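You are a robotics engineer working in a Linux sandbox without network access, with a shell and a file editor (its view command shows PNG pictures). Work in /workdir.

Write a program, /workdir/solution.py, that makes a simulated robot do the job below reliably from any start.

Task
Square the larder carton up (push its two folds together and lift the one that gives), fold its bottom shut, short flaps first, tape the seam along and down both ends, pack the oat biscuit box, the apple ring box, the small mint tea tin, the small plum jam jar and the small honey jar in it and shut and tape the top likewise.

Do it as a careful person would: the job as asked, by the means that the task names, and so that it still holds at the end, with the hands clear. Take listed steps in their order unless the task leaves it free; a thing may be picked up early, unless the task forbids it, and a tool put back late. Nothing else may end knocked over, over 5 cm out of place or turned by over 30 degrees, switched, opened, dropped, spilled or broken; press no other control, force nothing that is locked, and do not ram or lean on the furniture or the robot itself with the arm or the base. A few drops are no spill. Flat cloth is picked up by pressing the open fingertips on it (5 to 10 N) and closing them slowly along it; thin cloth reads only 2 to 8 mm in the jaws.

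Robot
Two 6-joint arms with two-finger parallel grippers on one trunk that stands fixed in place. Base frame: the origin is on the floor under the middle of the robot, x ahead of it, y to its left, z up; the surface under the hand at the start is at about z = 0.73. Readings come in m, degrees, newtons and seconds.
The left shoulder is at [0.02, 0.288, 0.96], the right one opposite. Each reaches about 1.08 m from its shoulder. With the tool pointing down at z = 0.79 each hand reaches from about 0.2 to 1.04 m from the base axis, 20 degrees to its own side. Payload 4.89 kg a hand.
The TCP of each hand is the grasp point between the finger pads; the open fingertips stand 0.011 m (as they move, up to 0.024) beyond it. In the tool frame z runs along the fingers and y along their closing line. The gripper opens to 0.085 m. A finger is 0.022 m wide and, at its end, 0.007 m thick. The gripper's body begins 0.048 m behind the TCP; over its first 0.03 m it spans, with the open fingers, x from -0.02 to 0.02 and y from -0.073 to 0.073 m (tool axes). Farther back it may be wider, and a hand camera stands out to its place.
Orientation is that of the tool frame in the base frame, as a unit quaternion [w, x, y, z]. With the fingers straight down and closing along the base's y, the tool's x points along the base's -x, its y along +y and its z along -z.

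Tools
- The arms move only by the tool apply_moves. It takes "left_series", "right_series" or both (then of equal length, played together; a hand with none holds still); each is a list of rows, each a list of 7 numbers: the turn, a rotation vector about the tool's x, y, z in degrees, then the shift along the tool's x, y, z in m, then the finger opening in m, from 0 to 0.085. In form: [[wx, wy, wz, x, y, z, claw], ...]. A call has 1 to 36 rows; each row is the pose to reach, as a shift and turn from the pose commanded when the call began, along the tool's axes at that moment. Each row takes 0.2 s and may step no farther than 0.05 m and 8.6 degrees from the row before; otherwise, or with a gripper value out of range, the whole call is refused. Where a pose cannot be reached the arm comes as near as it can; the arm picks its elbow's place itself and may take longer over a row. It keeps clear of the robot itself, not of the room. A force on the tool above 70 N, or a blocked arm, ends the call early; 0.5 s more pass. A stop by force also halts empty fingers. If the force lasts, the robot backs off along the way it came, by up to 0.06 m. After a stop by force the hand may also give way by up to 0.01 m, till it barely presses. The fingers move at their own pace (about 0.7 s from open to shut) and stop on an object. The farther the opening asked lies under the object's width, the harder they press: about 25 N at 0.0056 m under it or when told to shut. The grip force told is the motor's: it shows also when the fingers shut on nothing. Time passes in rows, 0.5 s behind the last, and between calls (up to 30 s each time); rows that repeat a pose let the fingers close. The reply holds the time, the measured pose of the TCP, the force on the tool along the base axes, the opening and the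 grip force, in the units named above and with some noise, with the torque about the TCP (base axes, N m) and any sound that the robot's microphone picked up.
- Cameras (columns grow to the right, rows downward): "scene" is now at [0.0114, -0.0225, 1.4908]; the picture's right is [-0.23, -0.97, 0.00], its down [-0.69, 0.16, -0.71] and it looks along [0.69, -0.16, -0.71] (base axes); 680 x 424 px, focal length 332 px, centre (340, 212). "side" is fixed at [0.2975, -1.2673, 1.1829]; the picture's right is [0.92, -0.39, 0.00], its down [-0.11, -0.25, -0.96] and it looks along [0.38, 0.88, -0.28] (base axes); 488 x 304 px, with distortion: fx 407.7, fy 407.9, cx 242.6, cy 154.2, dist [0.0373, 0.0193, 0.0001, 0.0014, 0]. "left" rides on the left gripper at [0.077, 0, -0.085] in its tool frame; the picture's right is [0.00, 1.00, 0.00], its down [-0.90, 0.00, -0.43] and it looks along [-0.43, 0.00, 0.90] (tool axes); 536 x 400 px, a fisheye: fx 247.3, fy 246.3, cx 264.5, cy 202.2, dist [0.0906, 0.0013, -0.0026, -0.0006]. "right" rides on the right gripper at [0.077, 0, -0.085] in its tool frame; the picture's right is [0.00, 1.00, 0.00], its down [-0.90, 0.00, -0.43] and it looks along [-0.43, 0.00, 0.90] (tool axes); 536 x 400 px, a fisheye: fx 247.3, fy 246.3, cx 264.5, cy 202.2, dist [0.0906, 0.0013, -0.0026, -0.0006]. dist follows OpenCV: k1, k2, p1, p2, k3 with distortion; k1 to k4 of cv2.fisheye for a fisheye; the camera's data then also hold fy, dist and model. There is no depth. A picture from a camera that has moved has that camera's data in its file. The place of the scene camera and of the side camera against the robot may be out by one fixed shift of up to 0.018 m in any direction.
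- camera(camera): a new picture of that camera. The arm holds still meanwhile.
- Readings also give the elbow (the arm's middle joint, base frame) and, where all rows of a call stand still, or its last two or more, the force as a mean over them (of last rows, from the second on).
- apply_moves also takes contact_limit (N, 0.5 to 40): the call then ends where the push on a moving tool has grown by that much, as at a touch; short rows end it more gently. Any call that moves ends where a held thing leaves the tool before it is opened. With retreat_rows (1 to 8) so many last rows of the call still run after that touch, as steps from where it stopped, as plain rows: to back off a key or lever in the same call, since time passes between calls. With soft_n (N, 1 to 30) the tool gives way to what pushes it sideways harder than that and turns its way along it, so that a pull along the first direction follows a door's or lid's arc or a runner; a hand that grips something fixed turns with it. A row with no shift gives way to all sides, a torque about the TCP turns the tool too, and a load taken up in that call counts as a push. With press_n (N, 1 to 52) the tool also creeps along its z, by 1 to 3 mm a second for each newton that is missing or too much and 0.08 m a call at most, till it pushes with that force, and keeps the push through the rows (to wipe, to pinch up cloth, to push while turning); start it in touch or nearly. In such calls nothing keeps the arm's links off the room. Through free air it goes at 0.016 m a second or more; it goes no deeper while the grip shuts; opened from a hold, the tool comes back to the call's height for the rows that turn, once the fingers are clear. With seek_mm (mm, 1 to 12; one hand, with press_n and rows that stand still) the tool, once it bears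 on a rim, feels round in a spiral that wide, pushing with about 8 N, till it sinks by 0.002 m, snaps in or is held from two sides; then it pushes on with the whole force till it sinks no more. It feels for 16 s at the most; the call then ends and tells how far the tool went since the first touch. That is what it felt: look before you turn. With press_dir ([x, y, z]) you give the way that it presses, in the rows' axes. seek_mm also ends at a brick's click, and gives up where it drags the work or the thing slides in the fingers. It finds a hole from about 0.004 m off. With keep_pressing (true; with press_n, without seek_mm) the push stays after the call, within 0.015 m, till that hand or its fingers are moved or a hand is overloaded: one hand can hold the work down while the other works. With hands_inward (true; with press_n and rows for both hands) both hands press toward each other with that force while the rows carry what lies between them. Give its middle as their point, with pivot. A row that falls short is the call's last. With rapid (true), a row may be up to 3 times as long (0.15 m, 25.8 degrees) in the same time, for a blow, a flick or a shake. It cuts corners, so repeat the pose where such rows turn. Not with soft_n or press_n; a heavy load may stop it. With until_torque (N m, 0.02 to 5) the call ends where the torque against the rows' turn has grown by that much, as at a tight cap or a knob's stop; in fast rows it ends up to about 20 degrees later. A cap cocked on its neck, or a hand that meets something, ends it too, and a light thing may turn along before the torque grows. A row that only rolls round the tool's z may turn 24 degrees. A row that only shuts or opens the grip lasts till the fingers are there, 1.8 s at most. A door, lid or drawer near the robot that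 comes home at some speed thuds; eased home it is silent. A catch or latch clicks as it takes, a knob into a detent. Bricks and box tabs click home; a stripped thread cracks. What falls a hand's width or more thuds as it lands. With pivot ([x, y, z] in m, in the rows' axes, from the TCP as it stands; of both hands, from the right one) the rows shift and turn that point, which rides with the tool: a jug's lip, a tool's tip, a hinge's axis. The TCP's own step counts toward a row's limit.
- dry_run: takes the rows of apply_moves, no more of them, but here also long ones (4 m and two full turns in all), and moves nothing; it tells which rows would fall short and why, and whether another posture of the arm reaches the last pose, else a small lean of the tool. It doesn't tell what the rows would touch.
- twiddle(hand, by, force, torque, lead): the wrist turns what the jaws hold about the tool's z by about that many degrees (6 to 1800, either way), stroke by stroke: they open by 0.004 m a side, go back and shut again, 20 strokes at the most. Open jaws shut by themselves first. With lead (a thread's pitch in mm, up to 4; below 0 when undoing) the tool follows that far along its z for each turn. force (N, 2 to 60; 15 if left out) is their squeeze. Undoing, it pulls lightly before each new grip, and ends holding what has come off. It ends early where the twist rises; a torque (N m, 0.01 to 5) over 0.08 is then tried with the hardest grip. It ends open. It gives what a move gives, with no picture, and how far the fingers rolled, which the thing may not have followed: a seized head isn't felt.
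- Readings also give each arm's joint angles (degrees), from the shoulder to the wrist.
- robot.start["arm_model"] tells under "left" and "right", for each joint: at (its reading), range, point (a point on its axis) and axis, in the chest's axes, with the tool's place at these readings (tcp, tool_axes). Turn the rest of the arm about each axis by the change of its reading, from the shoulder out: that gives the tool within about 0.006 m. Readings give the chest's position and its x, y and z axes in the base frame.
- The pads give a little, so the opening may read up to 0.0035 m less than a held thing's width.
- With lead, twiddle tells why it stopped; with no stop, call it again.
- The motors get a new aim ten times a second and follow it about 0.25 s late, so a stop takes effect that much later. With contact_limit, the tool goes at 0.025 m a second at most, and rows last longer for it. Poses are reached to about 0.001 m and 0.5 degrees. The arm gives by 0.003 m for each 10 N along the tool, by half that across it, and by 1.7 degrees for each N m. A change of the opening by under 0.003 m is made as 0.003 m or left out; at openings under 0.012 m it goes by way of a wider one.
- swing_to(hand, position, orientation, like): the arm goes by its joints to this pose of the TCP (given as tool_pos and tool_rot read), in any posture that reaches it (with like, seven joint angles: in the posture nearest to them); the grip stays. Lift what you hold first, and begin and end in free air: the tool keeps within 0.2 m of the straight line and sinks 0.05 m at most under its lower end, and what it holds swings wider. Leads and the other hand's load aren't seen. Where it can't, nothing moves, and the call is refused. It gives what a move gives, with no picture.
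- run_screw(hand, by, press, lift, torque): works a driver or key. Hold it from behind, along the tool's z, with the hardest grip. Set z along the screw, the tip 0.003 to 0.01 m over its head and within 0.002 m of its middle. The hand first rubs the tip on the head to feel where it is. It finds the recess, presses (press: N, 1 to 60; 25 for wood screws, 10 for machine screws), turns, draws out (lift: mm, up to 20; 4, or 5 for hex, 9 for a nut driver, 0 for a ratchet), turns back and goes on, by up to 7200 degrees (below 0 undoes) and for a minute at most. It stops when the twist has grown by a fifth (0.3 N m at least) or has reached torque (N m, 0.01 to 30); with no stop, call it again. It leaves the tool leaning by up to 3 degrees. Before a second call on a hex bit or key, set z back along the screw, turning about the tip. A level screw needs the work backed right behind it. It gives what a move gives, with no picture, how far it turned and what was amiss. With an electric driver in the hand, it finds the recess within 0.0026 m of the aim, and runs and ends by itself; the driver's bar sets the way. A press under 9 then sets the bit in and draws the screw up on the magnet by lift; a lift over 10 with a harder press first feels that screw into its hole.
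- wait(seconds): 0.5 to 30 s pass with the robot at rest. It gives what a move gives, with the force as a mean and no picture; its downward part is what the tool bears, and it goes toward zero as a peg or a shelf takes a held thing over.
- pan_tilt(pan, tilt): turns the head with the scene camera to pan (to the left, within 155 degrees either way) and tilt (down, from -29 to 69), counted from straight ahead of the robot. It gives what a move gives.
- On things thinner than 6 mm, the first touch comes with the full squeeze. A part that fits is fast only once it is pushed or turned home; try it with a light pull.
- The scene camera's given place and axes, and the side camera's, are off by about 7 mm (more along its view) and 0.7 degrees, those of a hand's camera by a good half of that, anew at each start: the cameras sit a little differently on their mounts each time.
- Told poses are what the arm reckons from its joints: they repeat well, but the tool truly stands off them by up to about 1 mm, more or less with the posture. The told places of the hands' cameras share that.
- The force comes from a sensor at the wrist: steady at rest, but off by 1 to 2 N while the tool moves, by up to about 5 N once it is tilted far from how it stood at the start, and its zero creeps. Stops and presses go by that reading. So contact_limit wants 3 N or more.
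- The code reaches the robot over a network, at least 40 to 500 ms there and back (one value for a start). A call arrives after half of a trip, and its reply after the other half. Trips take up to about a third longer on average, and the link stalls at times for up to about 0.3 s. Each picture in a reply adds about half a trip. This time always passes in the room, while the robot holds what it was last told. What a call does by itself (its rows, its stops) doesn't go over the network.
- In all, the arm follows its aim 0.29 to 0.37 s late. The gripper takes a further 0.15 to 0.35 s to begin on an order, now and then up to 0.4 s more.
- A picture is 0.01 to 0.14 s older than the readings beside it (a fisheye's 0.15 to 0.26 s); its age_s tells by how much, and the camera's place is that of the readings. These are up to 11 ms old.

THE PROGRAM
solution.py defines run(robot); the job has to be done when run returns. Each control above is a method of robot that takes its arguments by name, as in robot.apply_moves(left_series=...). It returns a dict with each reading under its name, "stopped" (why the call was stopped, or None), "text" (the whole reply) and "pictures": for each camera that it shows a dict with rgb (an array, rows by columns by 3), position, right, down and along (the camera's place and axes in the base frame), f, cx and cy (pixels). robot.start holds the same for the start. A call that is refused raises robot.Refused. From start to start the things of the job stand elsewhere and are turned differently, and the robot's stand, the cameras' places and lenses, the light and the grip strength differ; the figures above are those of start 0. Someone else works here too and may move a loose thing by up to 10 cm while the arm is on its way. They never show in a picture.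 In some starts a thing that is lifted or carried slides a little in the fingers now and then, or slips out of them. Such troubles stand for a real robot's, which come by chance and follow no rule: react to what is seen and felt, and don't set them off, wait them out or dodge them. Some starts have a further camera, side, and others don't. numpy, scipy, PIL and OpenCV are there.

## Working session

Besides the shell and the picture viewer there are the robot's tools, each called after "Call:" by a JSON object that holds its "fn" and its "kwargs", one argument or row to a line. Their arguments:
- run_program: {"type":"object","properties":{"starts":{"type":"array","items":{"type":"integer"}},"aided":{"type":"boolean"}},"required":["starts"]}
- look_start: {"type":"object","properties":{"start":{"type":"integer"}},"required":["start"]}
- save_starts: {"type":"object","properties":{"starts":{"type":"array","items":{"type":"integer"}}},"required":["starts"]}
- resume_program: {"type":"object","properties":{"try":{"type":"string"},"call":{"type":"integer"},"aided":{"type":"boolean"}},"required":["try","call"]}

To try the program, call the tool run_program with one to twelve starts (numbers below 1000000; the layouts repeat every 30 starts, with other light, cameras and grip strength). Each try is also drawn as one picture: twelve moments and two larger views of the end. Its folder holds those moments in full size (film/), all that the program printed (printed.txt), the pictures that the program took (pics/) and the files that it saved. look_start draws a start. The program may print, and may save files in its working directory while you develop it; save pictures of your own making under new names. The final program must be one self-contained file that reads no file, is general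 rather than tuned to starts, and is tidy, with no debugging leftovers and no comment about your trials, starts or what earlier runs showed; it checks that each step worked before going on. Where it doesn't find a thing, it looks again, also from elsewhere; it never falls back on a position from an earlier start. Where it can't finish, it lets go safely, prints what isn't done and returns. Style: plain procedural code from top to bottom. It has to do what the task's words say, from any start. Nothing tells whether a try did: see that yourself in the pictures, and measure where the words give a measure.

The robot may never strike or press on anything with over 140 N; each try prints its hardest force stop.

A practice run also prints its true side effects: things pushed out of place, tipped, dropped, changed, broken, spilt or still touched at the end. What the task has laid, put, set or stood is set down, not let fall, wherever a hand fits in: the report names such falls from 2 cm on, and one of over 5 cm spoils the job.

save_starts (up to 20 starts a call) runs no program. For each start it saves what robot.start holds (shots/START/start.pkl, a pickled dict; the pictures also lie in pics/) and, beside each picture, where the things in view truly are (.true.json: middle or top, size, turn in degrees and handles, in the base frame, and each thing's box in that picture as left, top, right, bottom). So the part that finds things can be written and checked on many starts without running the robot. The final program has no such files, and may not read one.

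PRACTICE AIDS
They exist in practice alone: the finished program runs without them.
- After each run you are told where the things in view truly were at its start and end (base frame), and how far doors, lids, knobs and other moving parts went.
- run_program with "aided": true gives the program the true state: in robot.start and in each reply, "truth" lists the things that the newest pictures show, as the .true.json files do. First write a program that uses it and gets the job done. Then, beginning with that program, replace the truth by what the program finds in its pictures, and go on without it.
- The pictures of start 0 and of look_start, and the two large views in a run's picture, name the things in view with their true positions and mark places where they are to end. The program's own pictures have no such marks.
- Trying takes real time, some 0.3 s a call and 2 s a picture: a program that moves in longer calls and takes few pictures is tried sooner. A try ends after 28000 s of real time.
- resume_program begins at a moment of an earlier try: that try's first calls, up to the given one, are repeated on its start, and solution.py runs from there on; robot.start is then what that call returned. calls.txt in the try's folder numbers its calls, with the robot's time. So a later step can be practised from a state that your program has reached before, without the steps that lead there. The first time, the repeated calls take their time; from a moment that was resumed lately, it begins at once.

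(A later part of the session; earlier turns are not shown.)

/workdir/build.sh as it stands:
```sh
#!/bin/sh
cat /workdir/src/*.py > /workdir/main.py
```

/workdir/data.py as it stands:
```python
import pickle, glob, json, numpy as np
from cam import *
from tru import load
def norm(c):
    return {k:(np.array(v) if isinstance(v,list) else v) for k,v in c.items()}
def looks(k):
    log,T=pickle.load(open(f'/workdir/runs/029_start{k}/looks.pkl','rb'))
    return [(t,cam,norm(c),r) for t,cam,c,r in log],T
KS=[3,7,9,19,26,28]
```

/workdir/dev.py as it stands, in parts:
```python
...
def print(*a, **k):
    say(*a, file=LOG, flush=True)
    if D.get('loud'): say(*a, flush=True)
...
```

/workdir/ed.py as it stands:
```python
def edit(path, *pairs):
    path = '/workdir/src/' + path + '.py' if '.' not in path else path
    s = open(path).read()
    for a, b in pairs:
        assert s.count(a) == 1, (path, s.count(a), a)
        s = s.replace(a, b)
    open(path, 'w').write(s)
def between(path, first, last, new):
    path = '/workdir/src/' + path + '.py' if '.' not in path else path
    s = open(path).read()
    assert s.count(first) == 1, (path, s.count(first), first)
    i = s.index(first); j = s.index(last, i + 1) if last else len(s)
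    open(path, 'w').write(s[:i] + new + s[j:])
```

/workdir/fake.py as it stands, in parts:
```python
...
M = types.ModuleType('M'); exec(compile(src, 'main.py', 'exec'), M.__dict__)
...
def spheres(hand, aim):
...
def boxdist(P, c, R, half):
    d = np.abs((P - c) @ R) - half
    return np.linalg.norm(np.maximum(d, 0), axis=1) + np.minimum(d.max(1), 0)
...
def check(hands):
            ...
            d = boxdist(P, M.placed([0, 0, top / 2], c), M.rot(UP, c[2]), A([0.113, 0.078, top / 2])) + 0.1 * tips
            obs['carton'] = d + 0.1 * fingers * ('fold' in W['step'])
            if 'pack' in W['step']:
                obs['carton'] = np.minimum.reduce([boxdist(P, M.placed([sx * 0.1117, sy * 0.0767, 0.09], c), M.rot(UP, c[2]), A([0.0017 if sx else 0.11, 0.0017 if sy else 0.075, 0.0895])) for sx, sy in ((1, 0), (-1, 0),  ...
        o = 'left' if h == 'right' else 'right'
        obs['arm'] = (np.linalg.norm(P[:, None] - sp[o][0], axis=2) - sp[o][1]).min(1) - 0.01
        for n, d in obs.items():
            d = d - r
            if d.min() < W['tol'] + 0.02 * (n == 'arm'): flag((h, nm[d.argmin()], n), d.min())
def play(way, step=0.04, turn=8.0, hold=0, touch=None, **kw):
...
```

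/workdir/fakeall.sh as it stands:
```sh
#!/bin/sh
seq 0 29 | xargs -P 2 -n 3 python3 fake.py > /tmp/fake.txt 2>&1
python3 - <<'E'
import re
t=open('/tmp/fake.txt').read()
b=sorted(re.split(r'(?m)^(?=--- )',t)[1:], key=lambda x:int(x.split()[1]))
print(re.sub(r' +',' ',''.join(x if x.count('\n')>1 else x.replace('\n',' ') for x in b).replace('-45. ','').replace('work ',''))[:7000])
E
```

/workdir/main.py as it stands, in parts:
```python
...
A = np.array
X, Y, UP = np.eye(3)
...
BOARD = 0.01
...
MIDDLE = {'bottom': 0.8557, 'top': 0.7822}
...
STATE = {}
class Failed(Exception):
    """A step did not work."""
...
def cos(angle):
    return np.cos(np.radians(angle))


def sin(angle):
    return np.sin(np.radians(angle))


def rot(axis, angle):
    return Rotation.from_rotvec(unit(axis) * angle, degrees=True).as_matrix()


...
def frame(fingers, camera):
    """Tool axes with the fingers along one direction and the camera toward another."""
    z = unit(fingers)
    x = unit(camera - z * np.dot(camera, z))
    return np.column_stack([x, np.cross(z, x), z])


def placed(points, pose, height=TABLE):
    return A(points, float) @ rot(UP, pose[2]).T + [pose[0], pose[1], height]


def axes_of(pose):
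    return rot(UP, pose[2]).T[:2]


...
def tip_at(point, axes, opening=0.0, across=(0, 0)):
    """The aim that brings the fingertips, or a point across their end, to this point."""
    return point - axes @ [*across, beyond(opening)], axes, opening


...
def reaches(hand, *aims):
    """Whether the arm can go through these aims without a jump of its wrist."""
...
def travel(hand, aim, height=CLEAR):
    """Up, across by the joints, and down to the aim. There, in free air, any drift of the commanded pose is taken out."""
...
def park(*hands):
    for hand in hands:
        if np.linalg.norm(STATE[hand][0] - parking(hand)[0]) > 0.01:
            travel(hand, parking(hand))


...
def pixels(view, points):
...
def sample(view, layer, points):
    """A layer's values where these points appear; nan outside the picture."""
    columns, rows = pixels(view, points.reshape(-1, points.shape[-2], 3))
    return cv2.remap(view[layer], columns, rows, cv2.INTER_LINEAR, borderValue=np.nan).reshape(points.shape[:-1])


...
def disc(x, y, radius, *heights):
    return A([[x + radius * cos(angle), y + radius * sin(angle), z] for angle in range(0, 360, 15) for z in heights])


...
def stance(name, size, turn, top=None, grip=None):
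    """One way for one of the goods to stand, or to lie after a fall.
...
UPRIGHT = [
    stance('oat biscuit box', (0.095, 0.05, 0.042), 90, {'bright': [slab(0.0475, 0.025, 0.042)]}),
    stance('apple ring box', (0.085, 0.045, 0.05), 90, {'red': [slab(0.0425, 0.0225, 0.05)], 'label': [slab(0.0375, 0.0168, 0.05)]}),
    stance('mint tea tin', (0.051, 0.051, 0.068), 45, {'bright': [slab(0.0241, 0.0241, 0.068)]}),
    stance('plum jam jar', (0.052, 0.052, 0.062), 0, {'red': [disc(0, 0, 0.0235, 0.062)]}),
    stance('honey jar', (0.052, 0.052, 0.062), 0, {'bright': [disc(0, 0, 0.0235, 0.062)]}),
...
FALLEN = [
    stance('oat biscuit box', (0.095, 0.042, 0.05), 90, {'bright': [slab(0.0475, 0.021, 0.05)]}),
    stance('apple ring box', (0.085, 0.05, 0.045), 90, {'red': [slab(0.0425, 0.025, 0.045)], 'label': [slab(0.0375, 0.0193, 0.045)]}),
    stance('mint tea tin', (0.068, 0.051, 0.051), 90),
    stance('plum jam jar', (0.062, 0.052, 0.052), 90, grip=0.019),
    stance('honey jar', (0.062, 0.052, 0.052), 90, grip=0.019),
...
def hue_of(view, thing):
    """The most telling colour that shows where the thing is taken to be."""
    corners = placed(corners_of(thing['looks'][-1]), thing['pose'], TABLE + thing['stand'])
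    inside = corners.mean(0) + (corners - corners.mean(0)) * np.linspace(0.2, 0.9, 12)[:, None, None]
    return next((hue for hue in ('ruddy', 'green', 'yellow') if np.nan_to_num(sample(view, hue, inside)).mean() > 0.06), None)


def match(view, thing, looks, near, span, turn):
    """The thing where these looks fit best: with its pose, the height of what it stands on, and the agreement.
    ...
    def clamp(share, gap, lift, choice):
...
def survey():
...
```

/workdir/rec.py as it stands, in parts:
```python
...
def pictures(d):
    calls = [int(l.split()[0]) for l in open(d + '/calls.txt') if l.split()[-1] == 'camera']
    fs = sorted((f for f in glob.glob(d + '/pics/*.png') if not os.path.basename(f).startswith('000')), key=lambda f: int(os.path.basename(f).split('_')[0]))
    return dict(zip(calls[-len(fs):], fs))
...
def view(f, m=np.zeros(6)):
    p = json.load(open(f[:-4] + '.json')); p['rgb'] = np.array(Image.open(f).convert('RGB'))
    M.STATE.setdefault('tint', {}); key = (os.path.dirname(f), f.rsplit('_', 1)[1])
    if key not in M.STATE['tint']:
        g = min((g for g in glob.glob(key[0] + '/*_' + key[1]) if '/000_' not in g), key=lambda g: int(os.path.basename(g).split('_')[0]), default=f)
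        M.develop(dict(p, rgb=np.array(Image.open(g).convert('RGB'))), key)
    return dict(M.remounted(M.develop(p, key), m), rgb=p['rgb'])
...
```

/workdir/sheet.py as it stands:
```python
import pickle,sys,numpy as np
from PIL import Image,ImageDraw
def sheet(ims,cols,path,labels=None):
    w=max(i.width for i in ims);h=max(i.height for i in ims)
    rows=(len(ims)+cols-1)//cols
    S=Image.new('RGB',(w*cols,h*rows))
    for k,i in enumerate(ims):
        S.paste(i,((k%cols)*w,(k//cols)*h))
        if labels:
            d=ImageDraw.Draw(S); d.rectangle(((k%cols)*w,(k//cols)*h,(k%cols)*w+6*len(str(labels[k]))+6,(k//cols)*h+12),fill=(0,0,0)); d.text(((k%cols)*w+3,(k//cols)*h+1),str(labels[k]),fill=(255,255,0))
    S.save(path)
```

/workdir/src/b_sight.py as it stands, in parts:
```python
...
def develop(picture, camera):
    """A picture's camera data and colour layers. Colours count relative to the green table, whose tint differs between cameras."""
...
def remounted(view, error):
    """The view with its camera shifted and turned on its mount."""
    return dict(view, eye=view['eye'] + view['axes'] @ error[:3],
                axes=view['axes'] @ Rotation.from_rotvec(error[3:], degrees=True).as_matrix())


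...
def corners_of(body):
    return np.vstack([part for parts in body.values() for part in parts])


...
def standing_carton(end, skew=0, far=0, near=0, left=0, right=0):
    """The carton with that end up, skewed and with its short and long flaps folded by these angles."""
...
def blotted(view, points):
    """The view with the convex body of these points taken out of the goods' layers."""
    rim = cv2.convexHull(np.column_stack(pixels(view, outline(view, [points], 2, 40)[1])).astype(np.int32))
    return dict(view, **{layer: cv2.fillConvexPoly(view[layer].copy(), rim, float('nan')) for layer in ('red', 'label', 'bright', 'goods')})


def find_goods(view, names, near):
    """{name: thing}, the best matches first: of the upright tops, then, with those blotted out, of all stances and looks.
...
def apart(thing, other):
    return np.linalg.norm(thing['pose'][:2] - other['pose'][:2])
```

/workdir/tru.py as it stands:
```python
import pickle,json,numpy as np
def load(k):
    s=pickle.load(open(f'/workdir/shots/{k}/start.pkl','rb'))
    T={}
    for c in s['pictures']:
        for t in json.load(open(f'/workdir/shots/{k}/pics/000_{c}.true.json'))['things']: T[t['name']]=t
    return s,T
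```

```bash
cd /workdir; sh fakeall.sh | cut -c1-400 | head -120
```

```text
--- 0 [ 0.73 -0.27 ] t=1170 cpu=14 6
 fold the bottom shut left tip arm 20 fold_long_flap:903
 fold the bottom shut right joint arm 17 fold_long_flap:905
 fold the bottom shut right knuckle arm 11 fold_long_flap:905
 tape the bottom left back arm 28 hold_beside_seam:1167
 tip the carton over left w3 arm 25 tip_over:818T
 fold the top shut left tip arm 20 fold_long_flap:903
 fold the top shut right joint arm 17 fold_long_flap:905
 fold the top shut right knuckle arm 11 fold_long_flap:905
--- 1 [ 0.82 -0.21 ] t=1250 cpu=16 8
 fold the bottom shut left tip arm 20 fold_long_flap:903
 fold the bottom shut right joint arm 17 fold_long_flap:905
 fold the bottom shut right knuckle arm 11 fold_long_flap:905
 tape the bottom left back arm 28 hold_beside_seam:1167
 fold the top shut left tip arm 20 fold_long_flap:903
 fold the top shut right joint arm 17 fold_long_flap:905
 fold the top shut right knuckle arm 11 fold_long_flap:905
--- 2 [ 0.78 -0.18 ] t=1111 cpu=12 5
 fold the bottom shut left tip arm 20 fold_long_flap:903
 fold the bottom shut right joint arm 17 fold_long_flap:905
 fold the bottom shut right knuckle arm 11 fold_long_flap:905
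 tape the bottom left back arm 28 hold_beside_seam:1167
 fold the top shut left tip arm 20 fold_long_flap:903
 fold the top shut right joint arm 17 fold_long_flap:905
 fold the top shut right knuckle arm 11 fold_long_flap:905
--- 3 [ 0.84 -0.17 -46. ] t=1358 cpu=16 10
 fold the bottom shut left tip arm 20 fold_long_flap:903
 fold the bottom shut right joint arm 17 fold_long_flap:905
 fold the bottom shut right knuckle arm 11 fold_long_flap:905
 tape the bottom left back arm 28 hold_beside_seam:1167
 fold the top shut left tip arm 20 fold_long_flap:903
 fold the top shut right joint arm 17 fold_long_flap:905
 fold the top shut right knuckle arm 11 fold_long_flap:905
--- 4 [ 0.64 -0.19 ] t=1174 cpu=12 6
 fold the bottom shut left tip arm 20 fold_long_flap:903
 fold the bottom shut right joint arm 17 fold_long_flap:905
 fold the bottom shut right knuckle arm 11 fold_long_flap:905
 tape the bottom left back arm 28 hold_beside_seam:1167
 fold the top shut left tip arm 20 fold_long_flap:903
 fold the top shut right joint arm 17 fold_long_flap:905
 fold the top shut right knuckle arm 11 fold_long_flap:905
--- 5 [ 0.78 -0.28 ] t=1255 cpu=16 8
 fold the bottom shut left tip arm 20 fold_long_flap:903
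 fold the bottom shut right joint arm 17 fold_long_flap:905
 fold the bottom shut right knuckle arm 11 fold_long_flap:905
 tape the bottom left back arm 28 hold_beside_seam:1167
 fold the top shut left tip arm 20 fold_long_flap:903
 fold the top shut right joint arm 17 fold_long_flap:905
 fold the top shut right knuckle arm 11 fold_long_flap:905
--- 6 [ 0.74 -0.17 ] t=1330 cpu=20 10
 fold the bottom shut left tip arm 20 fold_long_flap:903
 fold the bottom shut right joint arm 17 fold_long_flap:905
 fold the bottom shut right knuckle arm 11 fold_long_flap:905
 tape the bottom left back arm 28 hold_beside_seam:1167
 fold the top shut left tip arm 20 fold_long_flap:903
 fold the top shut right joint arm 17 fold_long_flap:905
 fold the top shut right knuckle arm 11 fold_long_flap:905
--- 7 [ 0.87 -0.33 -49. ] t=1123 cpu=11 5
 square the carton up left knuckle plum 4 touch_down:690
 square the carton up left fore mint 2 square_up:735
 fold the bottom shut left tip arm 20 fold_long_flap:903
 fold the bottom shut right joint arm 18 fold_long_flap:905
 fold the bottom shut right knuckle arm 17 fold_long_flap:905
 fold the top shut left tip arm 20 fold_long_flap:903
 fold the top shut right joint arm 17 fold_long_flap:905
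 fold the top shut right knuckle arm 11 fold_long_flap:905
--- 8 [ 0.77 -0.23 ] t=1257 cpu=14 8
 fold the bottom shut left tip arm 20 fold_long_flap:903
 fold the bottom shut right joint arm 17 fold_long_flap:905
 fold the bottom shut right knuckle arm 11 fold_long_flap:905
 tape the bottom left back arm 28 hold_beside_seam:1167
 fold the top shut left tip arm 20 fold_long_flap:903
 fold the top shut right joint arm 17 fold_long_flap:905
 fold the top shut right knuckle arm 11 fold_long_flap:905
--- 9 [ 0.72 -0.19 ] t=1255 cpu=15 8
 fold the bottom shut left tip arm 20 fold_long_flap:903
 fold the bottom shut right joint arm 17 fold_long_flap:905
 fold the bottom shut right knuckle arm 11 fold_long_flap:905
 tape the bottom left back arm 28 hold_beside_seam:1167
 fold the top shut left tip arm 20 fold_long_flap:903
 fold the top shut right joint arm 17 fold_long_flap:905
 fold the top shut right knuckle arm 11 fold_long_flap:905
--- 10 [ 0.77 -0.27 ] t=1267 cpu=14 8
 fold the bottom shut left tip arm 20 fold_long_flap:903
 fold the bottom shut right joint arm 17 fold_long_flap:905
 fold the bottom shut right knuckle arm 11 fold_long_flap:905
 tape the bottom left back arm 28 hold_beside_seam:1167
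 fold the top shut left tip arm 20 fold_long_flap:903
 fold the top shut right joint arm 17 fold_long_flap:905
 fold the top shut right knuckle arm 11 fold_long_flap:905
--- 11 [ 0.74 -0.25 ] t=1129 cpu=11 5
 fold the bottom shut left tip arm 20 fold_long_flap:903
 fold the bottom shut right joint arm 17 fold_long_flap:905
 fold the bottom shut right knuckle arm 11 fold_long_flap:905
 tape the bottom left back arm 28 hold_beside_seam:1167
 fold the top shut left tip arm 20 fold_long_flap:903
 fold the top shut right joint arm 17 fold_long_flap:905
 fold the top shut right knuckle arm 11 fold_long_flap:905
--- 12 [ 0.74 -0.35 ] t=1128 cpu=11 5
 fold the bottom shut left tip arm 20 fold_long_flap:903
 fold the bottom shut right joint arm 17 fold_long_flap:905
 fold the bottom shut right knuckle arm 11 fold_long_flap:905
 tape the bottom left back arm 28 hold_beside_seam:1167
 tip the carton over left w2 arm -12 tip_over:818T
 tip the carton over left w3 arm -22 tip_over:818T
 tip the carton over right upper arm 18 tip_over:819
 fold the top shut left tip arm 20 fold_long_flap:903
 fold the top shut right joint arm 17 fold_long_flap:905
 fold the top shut right knuckle arm 11 fold_long_flap:905
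--- 13 [ 0.76 -0.19 ] t=1112 cpu=10 5
 fold the bottom shut left tip arm 20 fold_long_flap:903
 fold the bottom shut right joint arm 17 fold_long_flap:905
 fold the bottom shut right knuckle arm 11 fold_long_flap:905
 tape the bottom left back arm 28 hold_beside_seam:1167
 fold the top shut left tip arm 20 fold_long_flap:903
 fold the top shut right joint arm 17 fold_long_flap:905
 fold the top shut right knuckle arm 11 fold_long_flap:905
--- 14 [ 0.77 -0.31 ] t=1168 cpu=12 6
 fold the bottom shut left tip arm 20 fold_long_flap:903
 fold the bottom shut right joint arm 17 fold_long_flap:905
```

```bash
cd /workdir; sed -i "s/if d.min() < W\['tol'\] + 0.02 \* (n == 'arm'): flag/if d.min() < W['tol'] + 0.02 * (n == 'arm' and nm[d.argmin()] not in ('tip', 'joint', 'knuckle', 'back', 'cam')): flag/" fake.py; grep -vE "(tip|joint|knuckle|back) arm" /tmp/fake.txt | grep -B1 -E "^      " | grep -v "^--$" | cut -c1-150
```

```text
--- 0 work [  0.73  -0.27 -45.  ] t=1170 cpu=14 6
       tip the carton over left w3 arm 25 tip_over:818T
--- 7 work [  0.87  -0.33 -49.  ] t=1123 cpu=11 5
       square the carton up left knuckle plum 4 touch_down:690
       square the carton up left fore mint 2 square_up:735
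--- 12 work [  0.74  -0.35 -45.  ] t=1128 cpu=11 5
       tip the carton over left w2 arm -12 tip_over:818T
       tip the carton over left w3 arm -22 tip_over:818T
       tip the carton over right upper arm 18 tip_over:819
--- 14 work [  0.77  -0.31 -45.  ] t=1168 cpu=12 6
       tip the carton over left w2 arm 25 tip_over:818T
       tip the carton over left w3 arm 14 tip_over:818T
--- 16 work [  0.75  -0.22 -45.  ] t=1167 cpu=11 6
       square the carton up left knuckle plum 8 square_up:738
--- 17 work [  0.84  -0.24 -46.  ] t=1249 cpu=12 8
       square the carton up left knuckle plum 6 square_up:738
--- 23 work [  0.78  -0.14 -45.  ] t=1235 cpu=12 8
       square the carton up left knuckle plum 3 square_up:735
       square the carton up left knuckle honey 4 square_up:738
--- 19 work [  0.74  -0.27 -45.  ] t=1216 cpu=14 7
       tip the carton over left w3 arm 25 tip_over:818T
--- 20 work [  0.8   -0.28 -45.  ] t=1335 cpu=17 9
       square the carton up right joint gun 4 touch_down:690
--- 28 work [  0.73  -0.25 -45.  ] t=1112 cpu=12 5
       square the carton up right knuckle gun 5 touch_down:690
--- 25 work [  0.68  -0.26 -45.  ] t=1160 cpu=14 6
       tip the carton over left w2 arm 26 tip_over:818T
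       tip the carton over left w3 arm 23 tip_over:818T
```

```bash
cd /workdir; python - <<'E'
from ed import edit
edit('d_carton',("""    for hand in ('right', 'left'):
        travel(hand, clamp(0, 0.018, 0.02, choice)[hand])
""","""    park('right')
    for hand in ('left', 'right'):
        travel(hand, clamp(0, 0.018, 0.02, choice)[hand])
"""))
E
./build.sh; (python fake.py 12 14 25 7 > /tmp/a.txt & OFF='0,-0.02,0' python fake.py 12 14 25 7 > /tmp/b.txt; wait); cat /tmp/a.txt /tmp/b.txt
```

```text
--- 12 work [  0.74  -0.35 -45.  ] t=1129 cpu=11 5
       tip the carton over right upper arm 13 tip_over:819T
       tip the carton over left w3 arm 18 tip_over:820
--- 14 work [  0.77  -0.31 -45.  ] t=1170 cpu=12 6
--- 25 work [  0.68  -0.26 -45.  ] t=1162 cpu=10 6
--- 7 work [  0.87  -0.33 -49.  ] t=1125 cpu=12 5
       square the carton up left knuckle plum 4 touch_down:690
       square the carton up left fore mint 2 square_up:735
--- 12 work [  0.74  -0.35 -45.  ] t=1124 cpu=13 5
       tip the carton over right upper arm 1 tip_over:819T
       tip the carton over left w3 arm 6 tip_over:820
--- 14 work [  0.77  -0.31 -45.  ] t=1172 cpu=12 6
--- 25 work [  0.68  -0.26 -45.  ] t=1164 cpu=11 6
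--- 7 work [  0.87  -0.33 -49.  ] t=1122 cpu=9 5
       square the carton up left knuckle plum 4 touch_down:690
       square the carton up left fore mint 2 square_up:735
```

```bash
cd /workdir; cat > t162b.py <<'E'
import fake, numpy as np, itertools
from fake import M, A, spheres, boxdist, UP
from tru import load
X=M.X
works={12:(0.75,-0.35),28:(0.74,-0.26),0:(0.74,-0.28),25:(0.69,-0.27),14:(0.78,-0.32),19:(0.75,-0.28),7:(0.88,-0.34)}
shut = M.standing_carton('bottom', 0, 90, 90, 90, 90)
pivot = A([0, -0.02, M.MIDDLE['bottom'] - M.TABLE]); corners = M.corners_of(shut) - pivot
for k,w in works.items():
  s,T=load(k); pose=A([*w,-45]); ex,ey=M.axes_of(pose)
  goods=[(A([*t['centre'][:2], t['yaw']]),g['size']/2) for g in M.UPRIGHT for m,t in T.items() if m.endswith(g['name']) and 'goal' not in m]
  row=[]
  for pitch,spin in ((40,55),(45,55),(50,55),(40,45),(45,45),(50,45),(40,35)):
    arm=[];gd=[];Q=[]
    for share in (0,.25,.5,.75,1):
      height = - (corners @ M.rot(X, -90 * share).T)[:, 2].min()
      centre = M.placed([0, np.interp(share, [0, 1], [pivot[1], 0.036]), height], pose)
      l=M.tip_at(centre - 0.1134 * ex, M.rot(ex, spin - 90 * share) @ M.frame(M.cos(pitch) * ex - M.sin(pitch) * UP, -UP), 0.05, (-0.011, 0))
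      r=None
      for lean in range(0,85,5):
        r=M.tip_at(centre + 0.1134 * ex, M.rot(ex, lean) @ M.frame(-M.sin(28) * ex - M.cos(28) * UP, ex), 0, (-0.011, 0))
        if M.reaches('right',r): break
      if not M.reaches('left',l) or not M.reaches('right',r): arm.append(-1);gd.append(-1);continue
      P,rr,_=spheres('left',l); P2,r2,_=spheres('right',r)
      arm.append((np.linalg.norm(P[:,None]-P2,axis=2)-rr[:,None]-r2-0.01).min())
      gd.append(min((boxdist(P,M.placed([0,0,0.01+h[2]],p),M.rot(UP,p[2]),h)-rr).min() for p,h in goods))
    row.append(f'{pitch}/{spin}: arm {min(arm)*1000:.0f} goods {min(gd)*1000:.0f}@{np.argmin(gd)}')
  print(k,' | '.join(row))
E
python t162b.py
```

```text
12 40/55: arm 58 goods 31@4 | 45/55: arm 39 goods 48@4 | 50/55: arm 22 goods 57@4 | 40/45: arm 61 goods 18@4 | 45/45: arm 41 goods 34@4 | 50/45: arm 23 goods 43@4 | 40/35: arm 72 goods 3@4
28 40/55: arm 112 goods -5@0 | 45/55: arm 91 goods 12@0 | 50/55: arm 72 goods 29@0 | 40/45: arm 118 goods 12@4 | 45/45: arm 97 goods 35@4 | 50/45: arm 77 goods 55@0 | 40/35: arm 130 goods -5@4
0 40/55: arm 100 goods 61@4 | 45/55: arm 79 goods 60@4 | 50/55: arm 60 goods 61@4 | 40/45: arm 105 goods 58@4 | 45/45: arm 85 goods 57@4 | 50/45: arm 65 goods 55@4 | 40/35: arm 117 goods 54@4
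25 40/55: arm 97 goods 94@4 | 45/55: arm 77 goods 93@4 | 50/55: arm 60 goods 93@4 | 40/45: arm 105 goods 87@4 | 45/45: arm 85 goods 84@4 | 50/45: arm 67 goods 82@4 | 40/35: arm 118 goods 85@4
14 40/55: arm 66 goods 125@4 | 45/55: arm 45 goods 125@4 | 50/55: arm 25 goods 124@4 | 40/45: arm 72 goods 114@4 | 45/45: arm 49 goods 114@4 | 50/45: arm 29 goods 112@4 | 40/35: arm 83 goods 100@4
19 40/55: arm 99 goods 91@4 | 45/55: arm 79 goods 92@4 | 50/55: arm 60 goods 92@4 | 40/45: arm 105 goods 84@4 | 45/45: arm 84 goods 82@4 | 50/45: arm 64 goods 81@4 | 40/35: arm 116 goods 82@4
7 40/55: arm 134 goods 22@4 | 45/55: arm 114 goods 30@4 | 50/55: arm 94 goods 34@4 | 40/45: arm 143 goods 9@4 | 45/45: arm 123 goods 18@4 | 50/45: arm 104 goods 26@4 | 40/35: arm 158 goods 0@4
```

```bash
cd /workdir; python - <<'E'
from ed import edit
edit('d_carton',("rot(ex, 55 - 90 * share) @ frame(cos(50) * ex - sin(50) * UP, -UP)","rot(ex, 51 - 90 * share) @ frame(cos(47) * ex - sin(47) * UP, -UP)"))
E
./build.sh; (python fake.py 12 14 28 7 > /tmp/a.txt & OFF='0.01,-0.02,0' python fake.py 12 14 28 7 > /tmp/b.txt; wait); cat /tmp/a.txt /tmp/b.txt
cat > t168.py <<'E'
import rec, main as M, numpy as np
from main import *
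np.set_printoptions(precision=3,suppress=True)
M.note=lambda *a,**k:None
d='runs/085_start168'
S=rec.survey(d); P=rec.pictures(d)
for c in (298,306,308,310,312):
    v=rec.view(P[c],S['mount']['right'])
    for way in UPRIGHT+FALLEN:
        if way['name']!='honey jar': continue
        for looks in way['looks']:
            t=match(v,way,looks,[0.8,0.2,0],0.1,way['turn'])
            print(c,way['size'],list(looks),t['pose'],t['stand'],round(float(t['score']),2),hue_of(v,t),t['known'])
E
python t168.py
```

```text
--- 12 work [  0.74  -0.35 -45.  ] t=1129 cpu=14 5
       tip the carton over right upper arm 25 tip_over:819T
--- 14 work [  0.77  -0.31 -45.  ] t=1170 cpu=14 6
--- 28 work [  0.73  -0.25 -45.  ] t=1114 cpu=11 5
       square the carton up right knuckle gun 5 touch_down:690
--- 7 work [  0.87  -0.33 -49.  ] t=1125 cpu=9 5
       square the carton up left knuckle plum 4 touch_down:690
       square the carton up left fore mint 2 square_up:735
--- 12 work [  0.74  -0.35 -45.  ] t=1133 cpu=13 5
       tip the carton over right upper arm 13 tip_over:819T
       tip the carton over left w3 arm 17 tip_over:820
--- 14 work [  0.77  -0.31 -45.  ] t=1171 cpu=15 6
--- 28 work [  0.73  -0.25 -45.  ] t=1117 cpu=14 5
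       square the carton up right knuckle gun 5 touch_down:690
--- 7 work [  0.87  -0.33 -49.  ] t=1122 cpu=10 5
       square the carton up left knuckle plum 4 touch_down:690
       square the carton up left fore mint 2 square_up:735
298 [0.052 0.052 0.062] ['bright'] [0.807 0.19  0.   ] 0.01 0.52 yellow True
298 [0.052 0.052 0.062] ['goods'] [0.802 0.209 0.   ] 0.01 0.34 yellow True
298 [0.062 0.052 0.052] ['goods'] [  0.798   0.213 -46.734] 0.01 0.26 yellow True
306 [0.052 0.052 0.062] ['bright'] [ 0.81   0.205 -0.   ] 0.01 0.6 None True
306 [0.052 0.052 0.062] ['goods'] [0.784 0.222 0.   ] 0.0 0.33 None False
306 [0.062 0.052 0.052] ['goods'] [ 0.782  0.116 31.309] 0.01 0.35 None False
308 [0.052 0.052 0.062] ['bright'] [ 0.798  0.21  -0.   ] 0.01 0.74 None True
308 [0.052 0.052 0.062] ['goods'] [0.799 0.21  0.   ] 0.01 0.42 None False
308 [0.062 0.052 0.052] ['goods'] [  0.804   0.205 -43.36 ] 0.01 0.26 None False
310 [0.052 0.052 0.062] ['bright'] [ 0.796  0.212 -0.   ] 0.01 0.72 None True
310 [0.052 0.052 0.062] ['goods'] [0.799 0.208 0.   ] 0.01 0.22 None False
310 [0.062 0.052 0.052] ['goods'] [ 0.811  0.208 10.526] 0.0 0.14 None False
312 [0.052 0.052 0.062] ['bright'] [ 0.798  0.21  -0.   ] 0.01 0.72 None True
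312 [0.052 0.052 0.062] ['goods'] [0.8   0.209 0.   ] 0.01 0.27 None False
312 [0.062 0.052 0.052] ['goods'] [ 0.786  0.209 16.612] 0.01 0.15 None False
```

```bash
cd /workdir; ls runs/061*/pics | head -50 | tr '\n' ' '; cat > t168b.py <<'E'
import rec, main as M, numpy as np
from main import *
from PIL import Image
from sheet import sheet
d='runs/085_start168'
S=rec.survey(d); P=rec.pictures(d)
ims=[]
for c in (298,306,310):
    v=rec.view(P[c],S['mount']['right'])
    x,y=[int(a[0]) for a in pixels(v,A([[0.797,0.213,0.77]]))]
    crop=lambda a:Image.fromarray(a).convert('RGB').crop((x-60,y-60,x+60,y+60)).resize((240,240))
    ims+=[crop(v['rgb'])]+[crop((np.clip(v[k],0,1)*255).astype(np.uint8)) for k in ('goods','table','yellow')]+[crop((np.clip(v['bright']/4+.5,0,1)*255).astype(np.uint8))]
    print(v['rgb'][y-4,x], v['bright'][y-4,x], v['orange'][y-4,x])
sheet(ims,5,'/tmp/v.png')
E
python t168b.py; cat t_laid.py | head -30
```

```text
[217 162 126] 0.27408242 0.70355034
[233 188 160] 0.33702564 0.38181877
[243 187 149] 0.31110942 0.60405874
import pickle, numpy as np, main as M, time
for k in (2, 18, 19):
    log, m, c = pickle.load(open(f'runs/061_start{k}/laid.pkl', 'rb'))
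    for i, (p, t) in enumerate(log):
        T = {n: x for n in M.PLACES for x in (t['things'] if isinstance(t, dict) else t) if x['name'].endswith(n) and 'goal' not in x['name']}
        v = M.remounted(M.develop(p), m); near = v['eye'] + v['axes'][:, 2] * 0.26
        t0 = time.process_time(); f = M.find_goods(v, list(M.PLACES), near)
        out = []
        for n in M.PLACES:
            x, g = T.get(n), f.get(n)
            if x and x['tilt'] > 45 and np.linalg.norm(np.subtract(x['centre'][:2], near[:2])) < 0.16 or g and (not x or np.linalg.norm(g['pose'][:2] - x['centre'][:2]) > 0.004):
                out.append(f"{n[:3]} " + ('MISSED' if not g else f"{'FALSE' if not x else np.round((g['pose'][:2] - x['centre'][:2]) * 1000)} yaw {g['pose'][2]:.0f}/{x and x['yaw']} h{g['size'][2]} s{g['stand']} {g['score']:.2f}"))
        print(k, i, f'{time.process_time() - t0:.0f}s', ' | '.join(out), flush=True)ls: cannot access 'runs/061*/pics': No such file or directory
```

View /tmp/v.png

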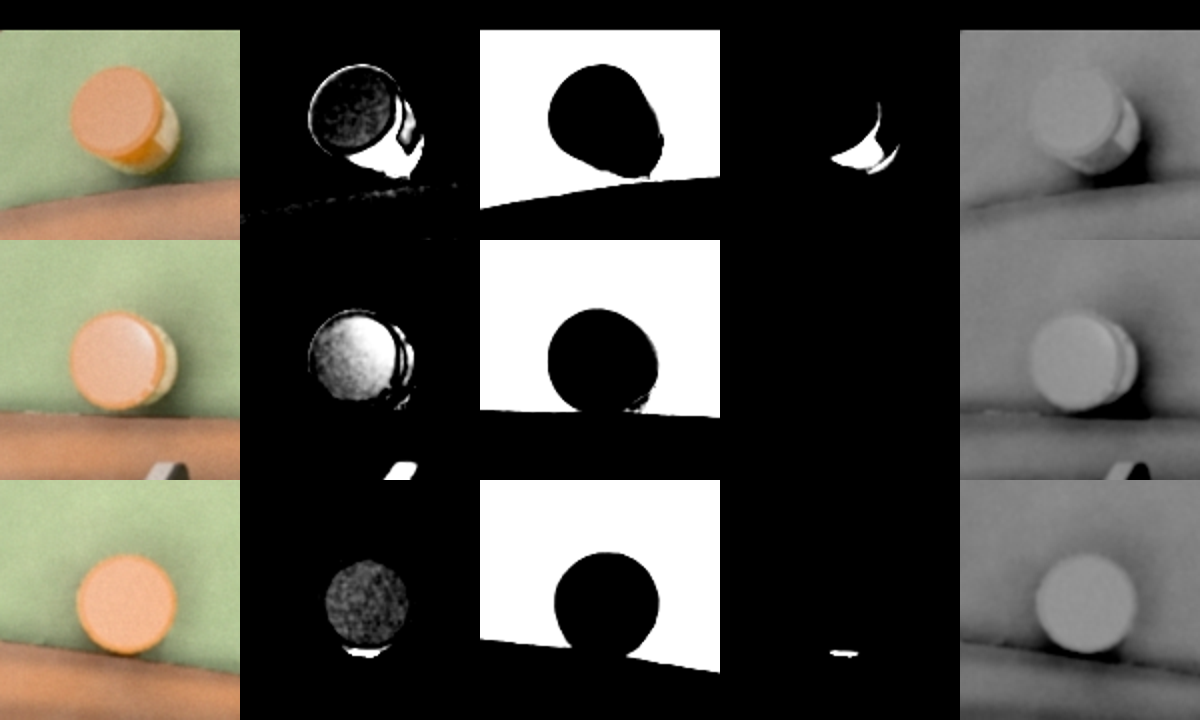

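```bash
cd /workdir; cat > t168.py <<'E'
import rec, main as M, numpy as np
from main import *
np.set_printoptions(precision=3,suppress=True)
M.note=lambda *a,**k:None
d='runs/085_start168'
S=rec.survey(d); P=rec.pictures(d)
for c in (298,301,304,306,308,310,312):
    v=rec.view(P[c],S['mount']['right']); v['clutter']=1-v['table']
    for top in ({'bright':[disc(0,0,0.026,0.062)]},{'card':[disc(0,0,0.026,0.062)]},{'clutter':[disc(0,0,0.026,0.015,0.062)]}):
        way=stance('honey jar',(0.052,0.052,0.062),0,top)
        t=match(v,way,top,[0.8,0.2,0],0.1,0)
        ring = placed(disc(0, 0, 0.038, 0), t['pose'])
        print(c,list(top),(t['pose'][:2]-[.797,.213])*1000,t['stand'],round(float(t['score']),2),hue_of(v,t),np.nansum(sample(v,'table',ring)),np.nansum(1-sample(v,'goods',ring)))
E
python t168.py
```

```text
298 ['bright'] [  7.543 -21.107] 0.01 0.44 yellow 7.9708705 21.853502
298 ['card'] [ 4.645 -8.706] 0.01 0.87 yellow 10.426661 23.373281
298 ['clutter'] [ 4.545 -9.017] 0.01 0.92 yellow 10.089996 23.370533
301 ['bright'] [  2.026 -23.854] 0.01 0.42 yellow 7.9271193 22.312088
301 ['card'] [ 2.365 -8.702] 0.01 0.87 yellow 9.192608 22.09655
301 ['clutter'] [ 2.21  -7.932] 0.01 0.92 yellow 9.443644 21.950336
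304 ['bright'] [ 24.127 -29.184] 0.01 0.42 yellow 8.704203 21.463688
304 ['card'] [ 9.114 -9.21 ] 0.01 0.67 yellow 11.442617 20.218908
304 ['clutter'] [ 10.46  -10.693] 0.01 0.9 yellow 10.947411 20.65378
306 ['bright'] [ 9.211 -5.388] 0.01 0.69 None 10.605601 20.19351
306 ['card'] [ 5.838 -3.207] 0.01 0.64 None 10.804652 20.475025
306 ['clutter'] [ 4.47  -2.774] 0.01 0.81 None 10.470791 20.664825
308 ['bright'] [ 1.111 -2.04 ] 0.01 0.65 None 12.719169 23.483433
308 ['card'] [ 1.796 -0.414] 0.0 0.66 None 17.724766 23.805462
308 ['clutter'] [1.895 0.633] 0.0 0.73 None 19.571558 24.0
310 ['bright'] [-0.563 -1.054] 0.01 0.7 None 11.496743 23.996605
310 ['card'] [-0.472 -0.922] 0.01 0.82 None 11.571993 23.994495
310 ['clutter'] [-0.481 -1.076] 0.01 0.82 None 11.515244 23.997202
312 ['bright'] [ 0.384 -2.256] 0.01 0.66 None 11.839371 23.632381
312 ['card'] [ 0.623 -2.507] 0.01 0.83 None 11.667965 23.580103
312 ['clutter'] [ 2.262 -0.029] 0.0 0.72 None 18.690063 24.0
```

```bash
cd /workdir; python - <<'E'
from ed import edit
edit('b_sight',
("""    stance('honey jar', (0.062, 0.052, 0.052), 90, grip=0.019),
""","""    stance('honey jar', (0.062, 0.052, 0.052), 90, grip=0.019),
    stance('honey jar', (0.052, 0.052, 0.062), 0, {'card': [disc(0, 0, 0.026, 0.062)]}),
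"""),
("One way for one of the goods to stand, or to lie after a fall.","One way for one of the goods to stand, or to rest after a fall."),
("""    stand = thing.get('stand', BOARD * (np.nansum(sample(view, 'table', ring)) < 0.55 * np.nansum(1 - sample(view, 'goods', ring))))
""","""    around = blotted(view, placed(corners_of(thing['looks'][-1]), pose))
    stand = thing.get('stand', BOARD * (np.nansum(sample(view, 'table', ring)) < 0.55 * np.nansum(1 - sample(around, 'goods', ring))))
"""),
("('red', 'label', 'bright', 'goods')","('red', 'label', 'bright', 'card', 'goods')"))
edit('f_pack',
('''    """Find the first of these goods in the middle of a picture: where it last was, or else in widening rings."""
    last = STATE['last seen'][names[0]]
''','''    """Find the first of these goods in the middle of a picture: where it last was, or else in widening rings.

    A doubtful match is taken only when no sure one turns up.
    """
    last, centred = STATE['last seen'][names[0]], []
'''),
('''            if thing['score'] > (0.62 if thing['coloured'] else 0.75) and apart(thing, {'pose': spot}) < 0.05:
                return thing
            spot = thing['pose']
    raise Failed(f'the {names[0]} is not to be seen')
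''','''            if apart(thing, {'pose': spot}) < 0.05:
                if thing['score'] > (0.62 if thing['coloured'] else 0.75):
                    return thing
                centred.append(thing)
            spot = thing['pose']
    if not centred:
        raise Failed(f'the {names[0]} is not to be seen')
    return max(centred, key=lambda thing: thing['score'])
'''))
E
./build.sh; cat src_085/*.py > /tmp/old_main.py; cat > t_regr.py <<'E'
import sys, glob, json, importlib.util, numpy as np, rec, main as M
from PIL import Image
spec=importlib.util.spec_from_file_location('O','/tmp/old_main.py'); O=importlib.util.module_from_spec(spec); spec.loader.exec_module(O)
M.note=lambda *a,**k:None
A=np.array
def show(t): return None if t is None else (np.round(t['pose'],3).tolist(),float(t['stand']),float(t['size'][2]),round(float(t['score']),2),list(t['looks'][0])[0])
for d in sys.argv[1:]:
    S=rec.survey(d); O.STATE.update(S); n=0
    for c,f in rec.pictures(d).items():
        if 'right' not in f or c<150 or c>330: continue
        p=json.load(open(f[:-4]+'.json'))
        if not 1.04<p['position'][2]<1.06: continue
        v=rec.view(f,S['mount']['right']); ov=O.remounted(O.develop(dict(p,rgb=v['rgb'])),S['mount']['right'])
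        ax=v['axes']@M.rot(M.X,-15.5); near=v['eye']+ax[:,2]*(-0.26/ax[2,2]); near=v['eye']+v['axes'][:,2]*0.26
        body=M.placed(M.corners_of(M.standing_carton('top')),S['work'])
        a=O.find_goods(O.blotted(ov,body),list(M.PLACES),near); b=M.find_goods(M.blotted(v,body),list(M.PLACES),near); n+=1
        for name in M.PLACES:
            x,y=a.get(name),b.get(name)
            if (x is None)!=(y is None) or x and (M.apart(x,y)>0.002 or x['stand']!=y['stand'] or x['size'][2]!=y['size'][2] or list(x['looks'][0])!=list(y['looks'][0])):
                print(d[5:],c,name[:5],show(x),'->',show(y),flush=True)
    print(d,n,flush=True)
E
(python t_regr.py runs/085_start168 runs/085_start164 runs/085_start166 runs/076_start147 runs/081_start155 > /tmp/a.txt & python t_regr.py runs/085_start169 runs/085_start170 runs/085_start173 runs/081_start153 runs/064_start102 runs/065_start119 > /tmp/b.txt; wait); cat /tmp/a.txt /tmp/b.txt | cut -c1-200
```

```text
Still running in the background as job /tmp/bash_jobs.1000/7f22a210c181 (pid 9577).
```

```bash
cat /tmp/a.txt /tmp/b.txt | cut -c1-200
```

```text
085_start168 298 honey None -> ([0.799, 0.21, 0.0], 0.0, 0.062, 0.83, 'card')
085_start168 301 honey ([0.595, 0.207, -0.0], 0.0, 0.062, 0.6, 'bright') -> ([0.798, 0.211, 0.0], 0.0, 0.062, 0.84, 'card')
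085_start169 301 mint  ([0.797, 0.115, -8.63], 0.01, 0.068, 1.0, 'bright') -> ([0.797, 0.115, -8.099], 0.0, 0.068, 1.0, 'bright')
runs/085_start169 10
```

```bash
cd /workdir; kill -- -$(cat /tmp/bash_jobs.1000/7f22a210c181/pid); cat /tmp/a.txt /tmp/b.txt | cut -c1-200; python - <<'E'
import rec, time
from PIL import Image
from sheet import sheet
P=rec.pictures('runs/085_start169')
cs=[c for c in P if 285<=c<=305]
sheet([Image.open(P[c]).convert('RGB').resize((402,300)) for c in cs],3,'/tmp/v.png',cs)
E
uptime
```

```text
085_start168 298 honey None -> ([0.799, 0.21, 0.0], 0.0, 0.062, 0.83, 'card')
085_start168 301 honey ([0.595, 0.207, -0.0], 0.0, 0.062, 0.6, 'bright') -> ([0.798, 0.211, 0.0], 0.0, 0.062, 0.84, 'card')
085_start169 301 mint  ([0.797, 0.115, -8.63], 0.01, 0.068, 1.0, 'bright') -> ([0.797, 0.115, -8.099], 0.0, 0.068, 1.0, 'bright')
runs/085_start169 10
 18:30:33 up 15:53,  0 users,  load average: 3.98, 3.59, 2.27
```

View /tmp/v.png

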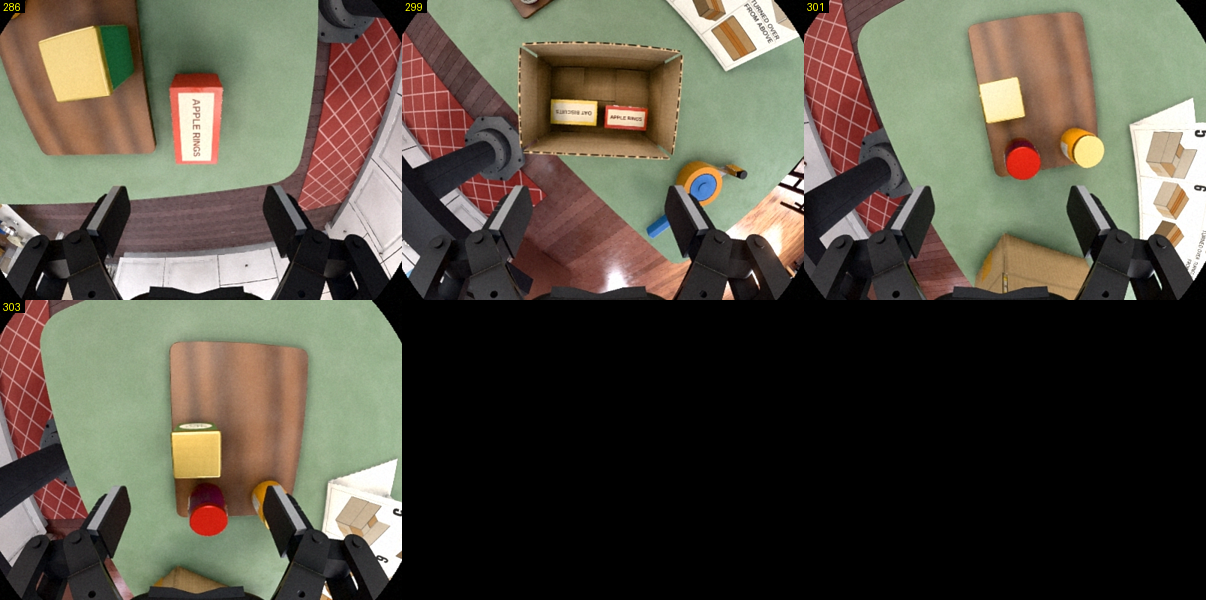

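```bash
cd /workdir; python - <<'E'
from ed import edit
edit('b_sight',
("""    stance('honey jar', (0.052, 0.052, 0.062), 0, {'card': [disc(0, 0, 0.026, 0.062)]}),
""","""    dict(stance('honey jar', (0.052, 0.052, 0.062), 0, {'card': [disc(0, 0, 0.026, 0.062)]}), stand=0),
"""),
("""    around = blotted(view, placed(corners_of(thing['looks'][-1]), pose))
    stand = thing.get('stand', BOARD * (np.nansum(sample(view, 'table', ring)) < 0.55 * np.nansum(1 - sample(around, 'goods', ring))))
""","""    stand = thing.get('stand', BOARD * (np.nansum(sample(view, 'table', ring)) < 0.55 * np.nansum(1 - sample(view, 'goods', ring))))
"""))
E
./build.sh; pkill -f t_regr; export OMP_NUM_THREADS=1 OPENBLAS_NUM_THREADS=1; sed -i 's/^A=np.array/A=np.array; import cv2; cv2.setNumThreads(1)/' t_regr.py
(timeout 500 python t_regr.py runs/085_start168 runs/085_start164 runs/085_start166 runs/076_start147 > /tmp/a.txt & timeout 500 python t_regr.py runs/085_start169 runs/085_start170 runs/081_start153 runs/064_start102 runs/065_start119 > /tmp/b.txt; wait); cat /tmp/a.txt /tmp/b.txt | cut -c1-200
```

```text
085_start168 212 honey ([0.863, 0.102, -0.0], 0.01, 0.062, 0.88, 'bright') -> ([0.864, 0.105, -0.0], 0.0, 0.062, 0.9, 'card')
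085_start168 214 honey ([0.862, 0.101, -0.0], 0.01, 0.062, 0.98, 'bright') -> ([0.865, 0.1, -0.0], 0.0, 0.062, 0.99, 'card')
085_start168 249 honey ([0.863, 0.101, -0.0], 0.01, 0.062, 0.89, 'bright') -> ([0.867, 0.104, 0.0], 0.0, 0.062, 0.89, 'card')
085_start168 267 honey ([0.863, 0.102, -0.0], 0.01, 0.062, 0.82, 'bright') -> ([0.864, 0.106, -0.0], 0.0, 0.062, 0.88, 'card')
```

```bash
cd /workdir; python - <<'E'
from ed import edit
edit('b_sight',
("""    return dict(thing, score=score, coloured=coloured, known=known, vague='goods' in looks and 'box' in thing['name'])
""","""    rank = min(score, 0.76 if 'card' in looks else 1) - 0.25 * ('goods' in looks and 'box' in thing['name'])
    return dict(thing, score=score, coloured=coloured, known=known, rank=rank)
"""),
("""    By its outline alone it is known if its colour shows or, where glare hides all colour, if the fit is close.
""","""    By its outline alone it is known if its colour shows or, where glare hides all colour, if the fit is close.
    A box's outline is much the same on either face, and a jar's base is much like its lid, so these rank lower.
"""),
('''then, with those blotted out, of all stances and looks.

    A box's outline is much the same on either face, so its top counts for more.
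    """
''','''then, with those blotted out, of all stances and looks."""
'''),
("key=lambda thing: 0.25 * thing['vague'] - thing['score']","key=lambda thing: -thing['rank']"))
E
./build.sh; cat > t_regr2.py <<'E'
import sys, json, time, numpy as np, rec, main as M, cv2
cv2.setNumThreads(1)
M.note=lambda *a,**k:None
def show(t): return None if t is None else (np.round(t['pose'],3).tolist(),float(t['stand']),float(t['size'][2]),round(float(t['score']),2),list(t['looks'][0])[0],t['coloured'])
for d in sys.argv[1:]:
    t0=time.time(); S=rec.survey(d); n=0; t1=time.time()
    for c,f in rec.pictures(d).items():
        if 'right' not in f or c<150 or c>315: continue
        p=json.load(open(f[:-4]+'.json'))
        if not 1.04<p['position'][2]<1.06: continue
        v=rec.view(f,S['mount']['right']); near=v['eye']+v['axes'][:,2]*0.26
        v=M.blotted(v,M.placed(M.corners_of(M.standing_carton('top')),S['work'])); n+=1
        way=M.FALLEN[-1]
        t=M.match(v,way,way['looks'][0],[*near[:2],0],0.22,0)
        if t['score']>0.58:
            b=M.find_goods(v,['honey jar'],near).get('honey jar')
            if b and 'card' in b['looks'][0]: print(d[5:],c,show(b),flush=True)
    print(d,n,round(t1-t0),round(time.time()-t1),flush=True)
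E
export OMP_NUM_THREADS=1 OPENBLAS_NUM_THREADS=1
(timeout 400 python t_regr2.py runs/085_start168 runs/085_start164 runs/085_start166 runs/076_start147 > /tmp/a.txt & timeout 400 python t_regr2.py runs/085_start169 runs/085_start170 runs/081_start153 runs/064_start102 runs/065_start119 > /tmp/b.txt; wait); cat /tmp/a.txt /tmp/b.txt | cut -c1-200; uptime; ps aux --sort=-%cpu | head -5 | cut -c1-150
```

```text
085_start168 298 ([0.799, 0.21, -0.0], 0.0, 0.062, 0.83, 'card', True)
085_start168 301 ([0.798, 0.211, -0.0], 0.0, 0.062, 0.84, 'card', True)
085_start168 310 ([0.798, 0.212, 0.0], 0.0, 0.062, 0.77, 'card', False)
085_start168 312 ([0.799, 0.212, 0.0], 0.0, 0.062, 0.74, 'card', False)
runs/085_start168 14 10 25
runs/085_start164 7 9 2
runs/085_start166 9 9 3
runs/076_start147 20 14 9
runs/085_start169 9 8 3
runs/085_start170 10 10 4
081_start153 266 ([0.78, 0.039, 0.0], 0.0, 0.062, 0.61, 'card', False)
runs/081_start153 9 9 6
064_start102 249 ([0.64, -0.16, 0.0], 0.0, 0.062, 0.97, 'card', True)
064_start102 260 ([0.64, -0.158, 0.0], 0.0, 0.062, 0.88, 'card', True)
064_start102 263 ([0.642, -0.143, 0.0], 0.0, 0.062, 0.59, 'card', True)
064_start102 272 ([0.639, -0.161, 0.0], 0.0, 0.062, 1.0, 'card', False)
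064_start102 296 ([0.639, -0.16, -0.0], 0.0, 0.062, 0.99, 'card', False)
064_start102 314 ([0.641, -0.157, -0.0], 0.0, 0.062, 0.91, 'card', True)
runs/064_start102 34 8 48
runs/065_start119 8 9 3
 18:41:26 up 16:04,  0 users,  load average: 1.61, 2.02, 2.06
USER       PID %CPU %MEM    VSZ   RSS TTY      STAT START   TIME COMMAND
root      7950  0.6  0.0      0     0 ?        I    15:57   1:02 [kdamond.0]
root         1  0.4  0.3  66652 13944 ?        S<Ll 02:37   4:40 /process_api --firecracker-init --addr 0.0.0.0:2024 --max-ws-buffer-size 32768 --bloc
root        15  0.0  0.0      0     0 ?        I    02:37   0:08 [rcu_preempt]
```

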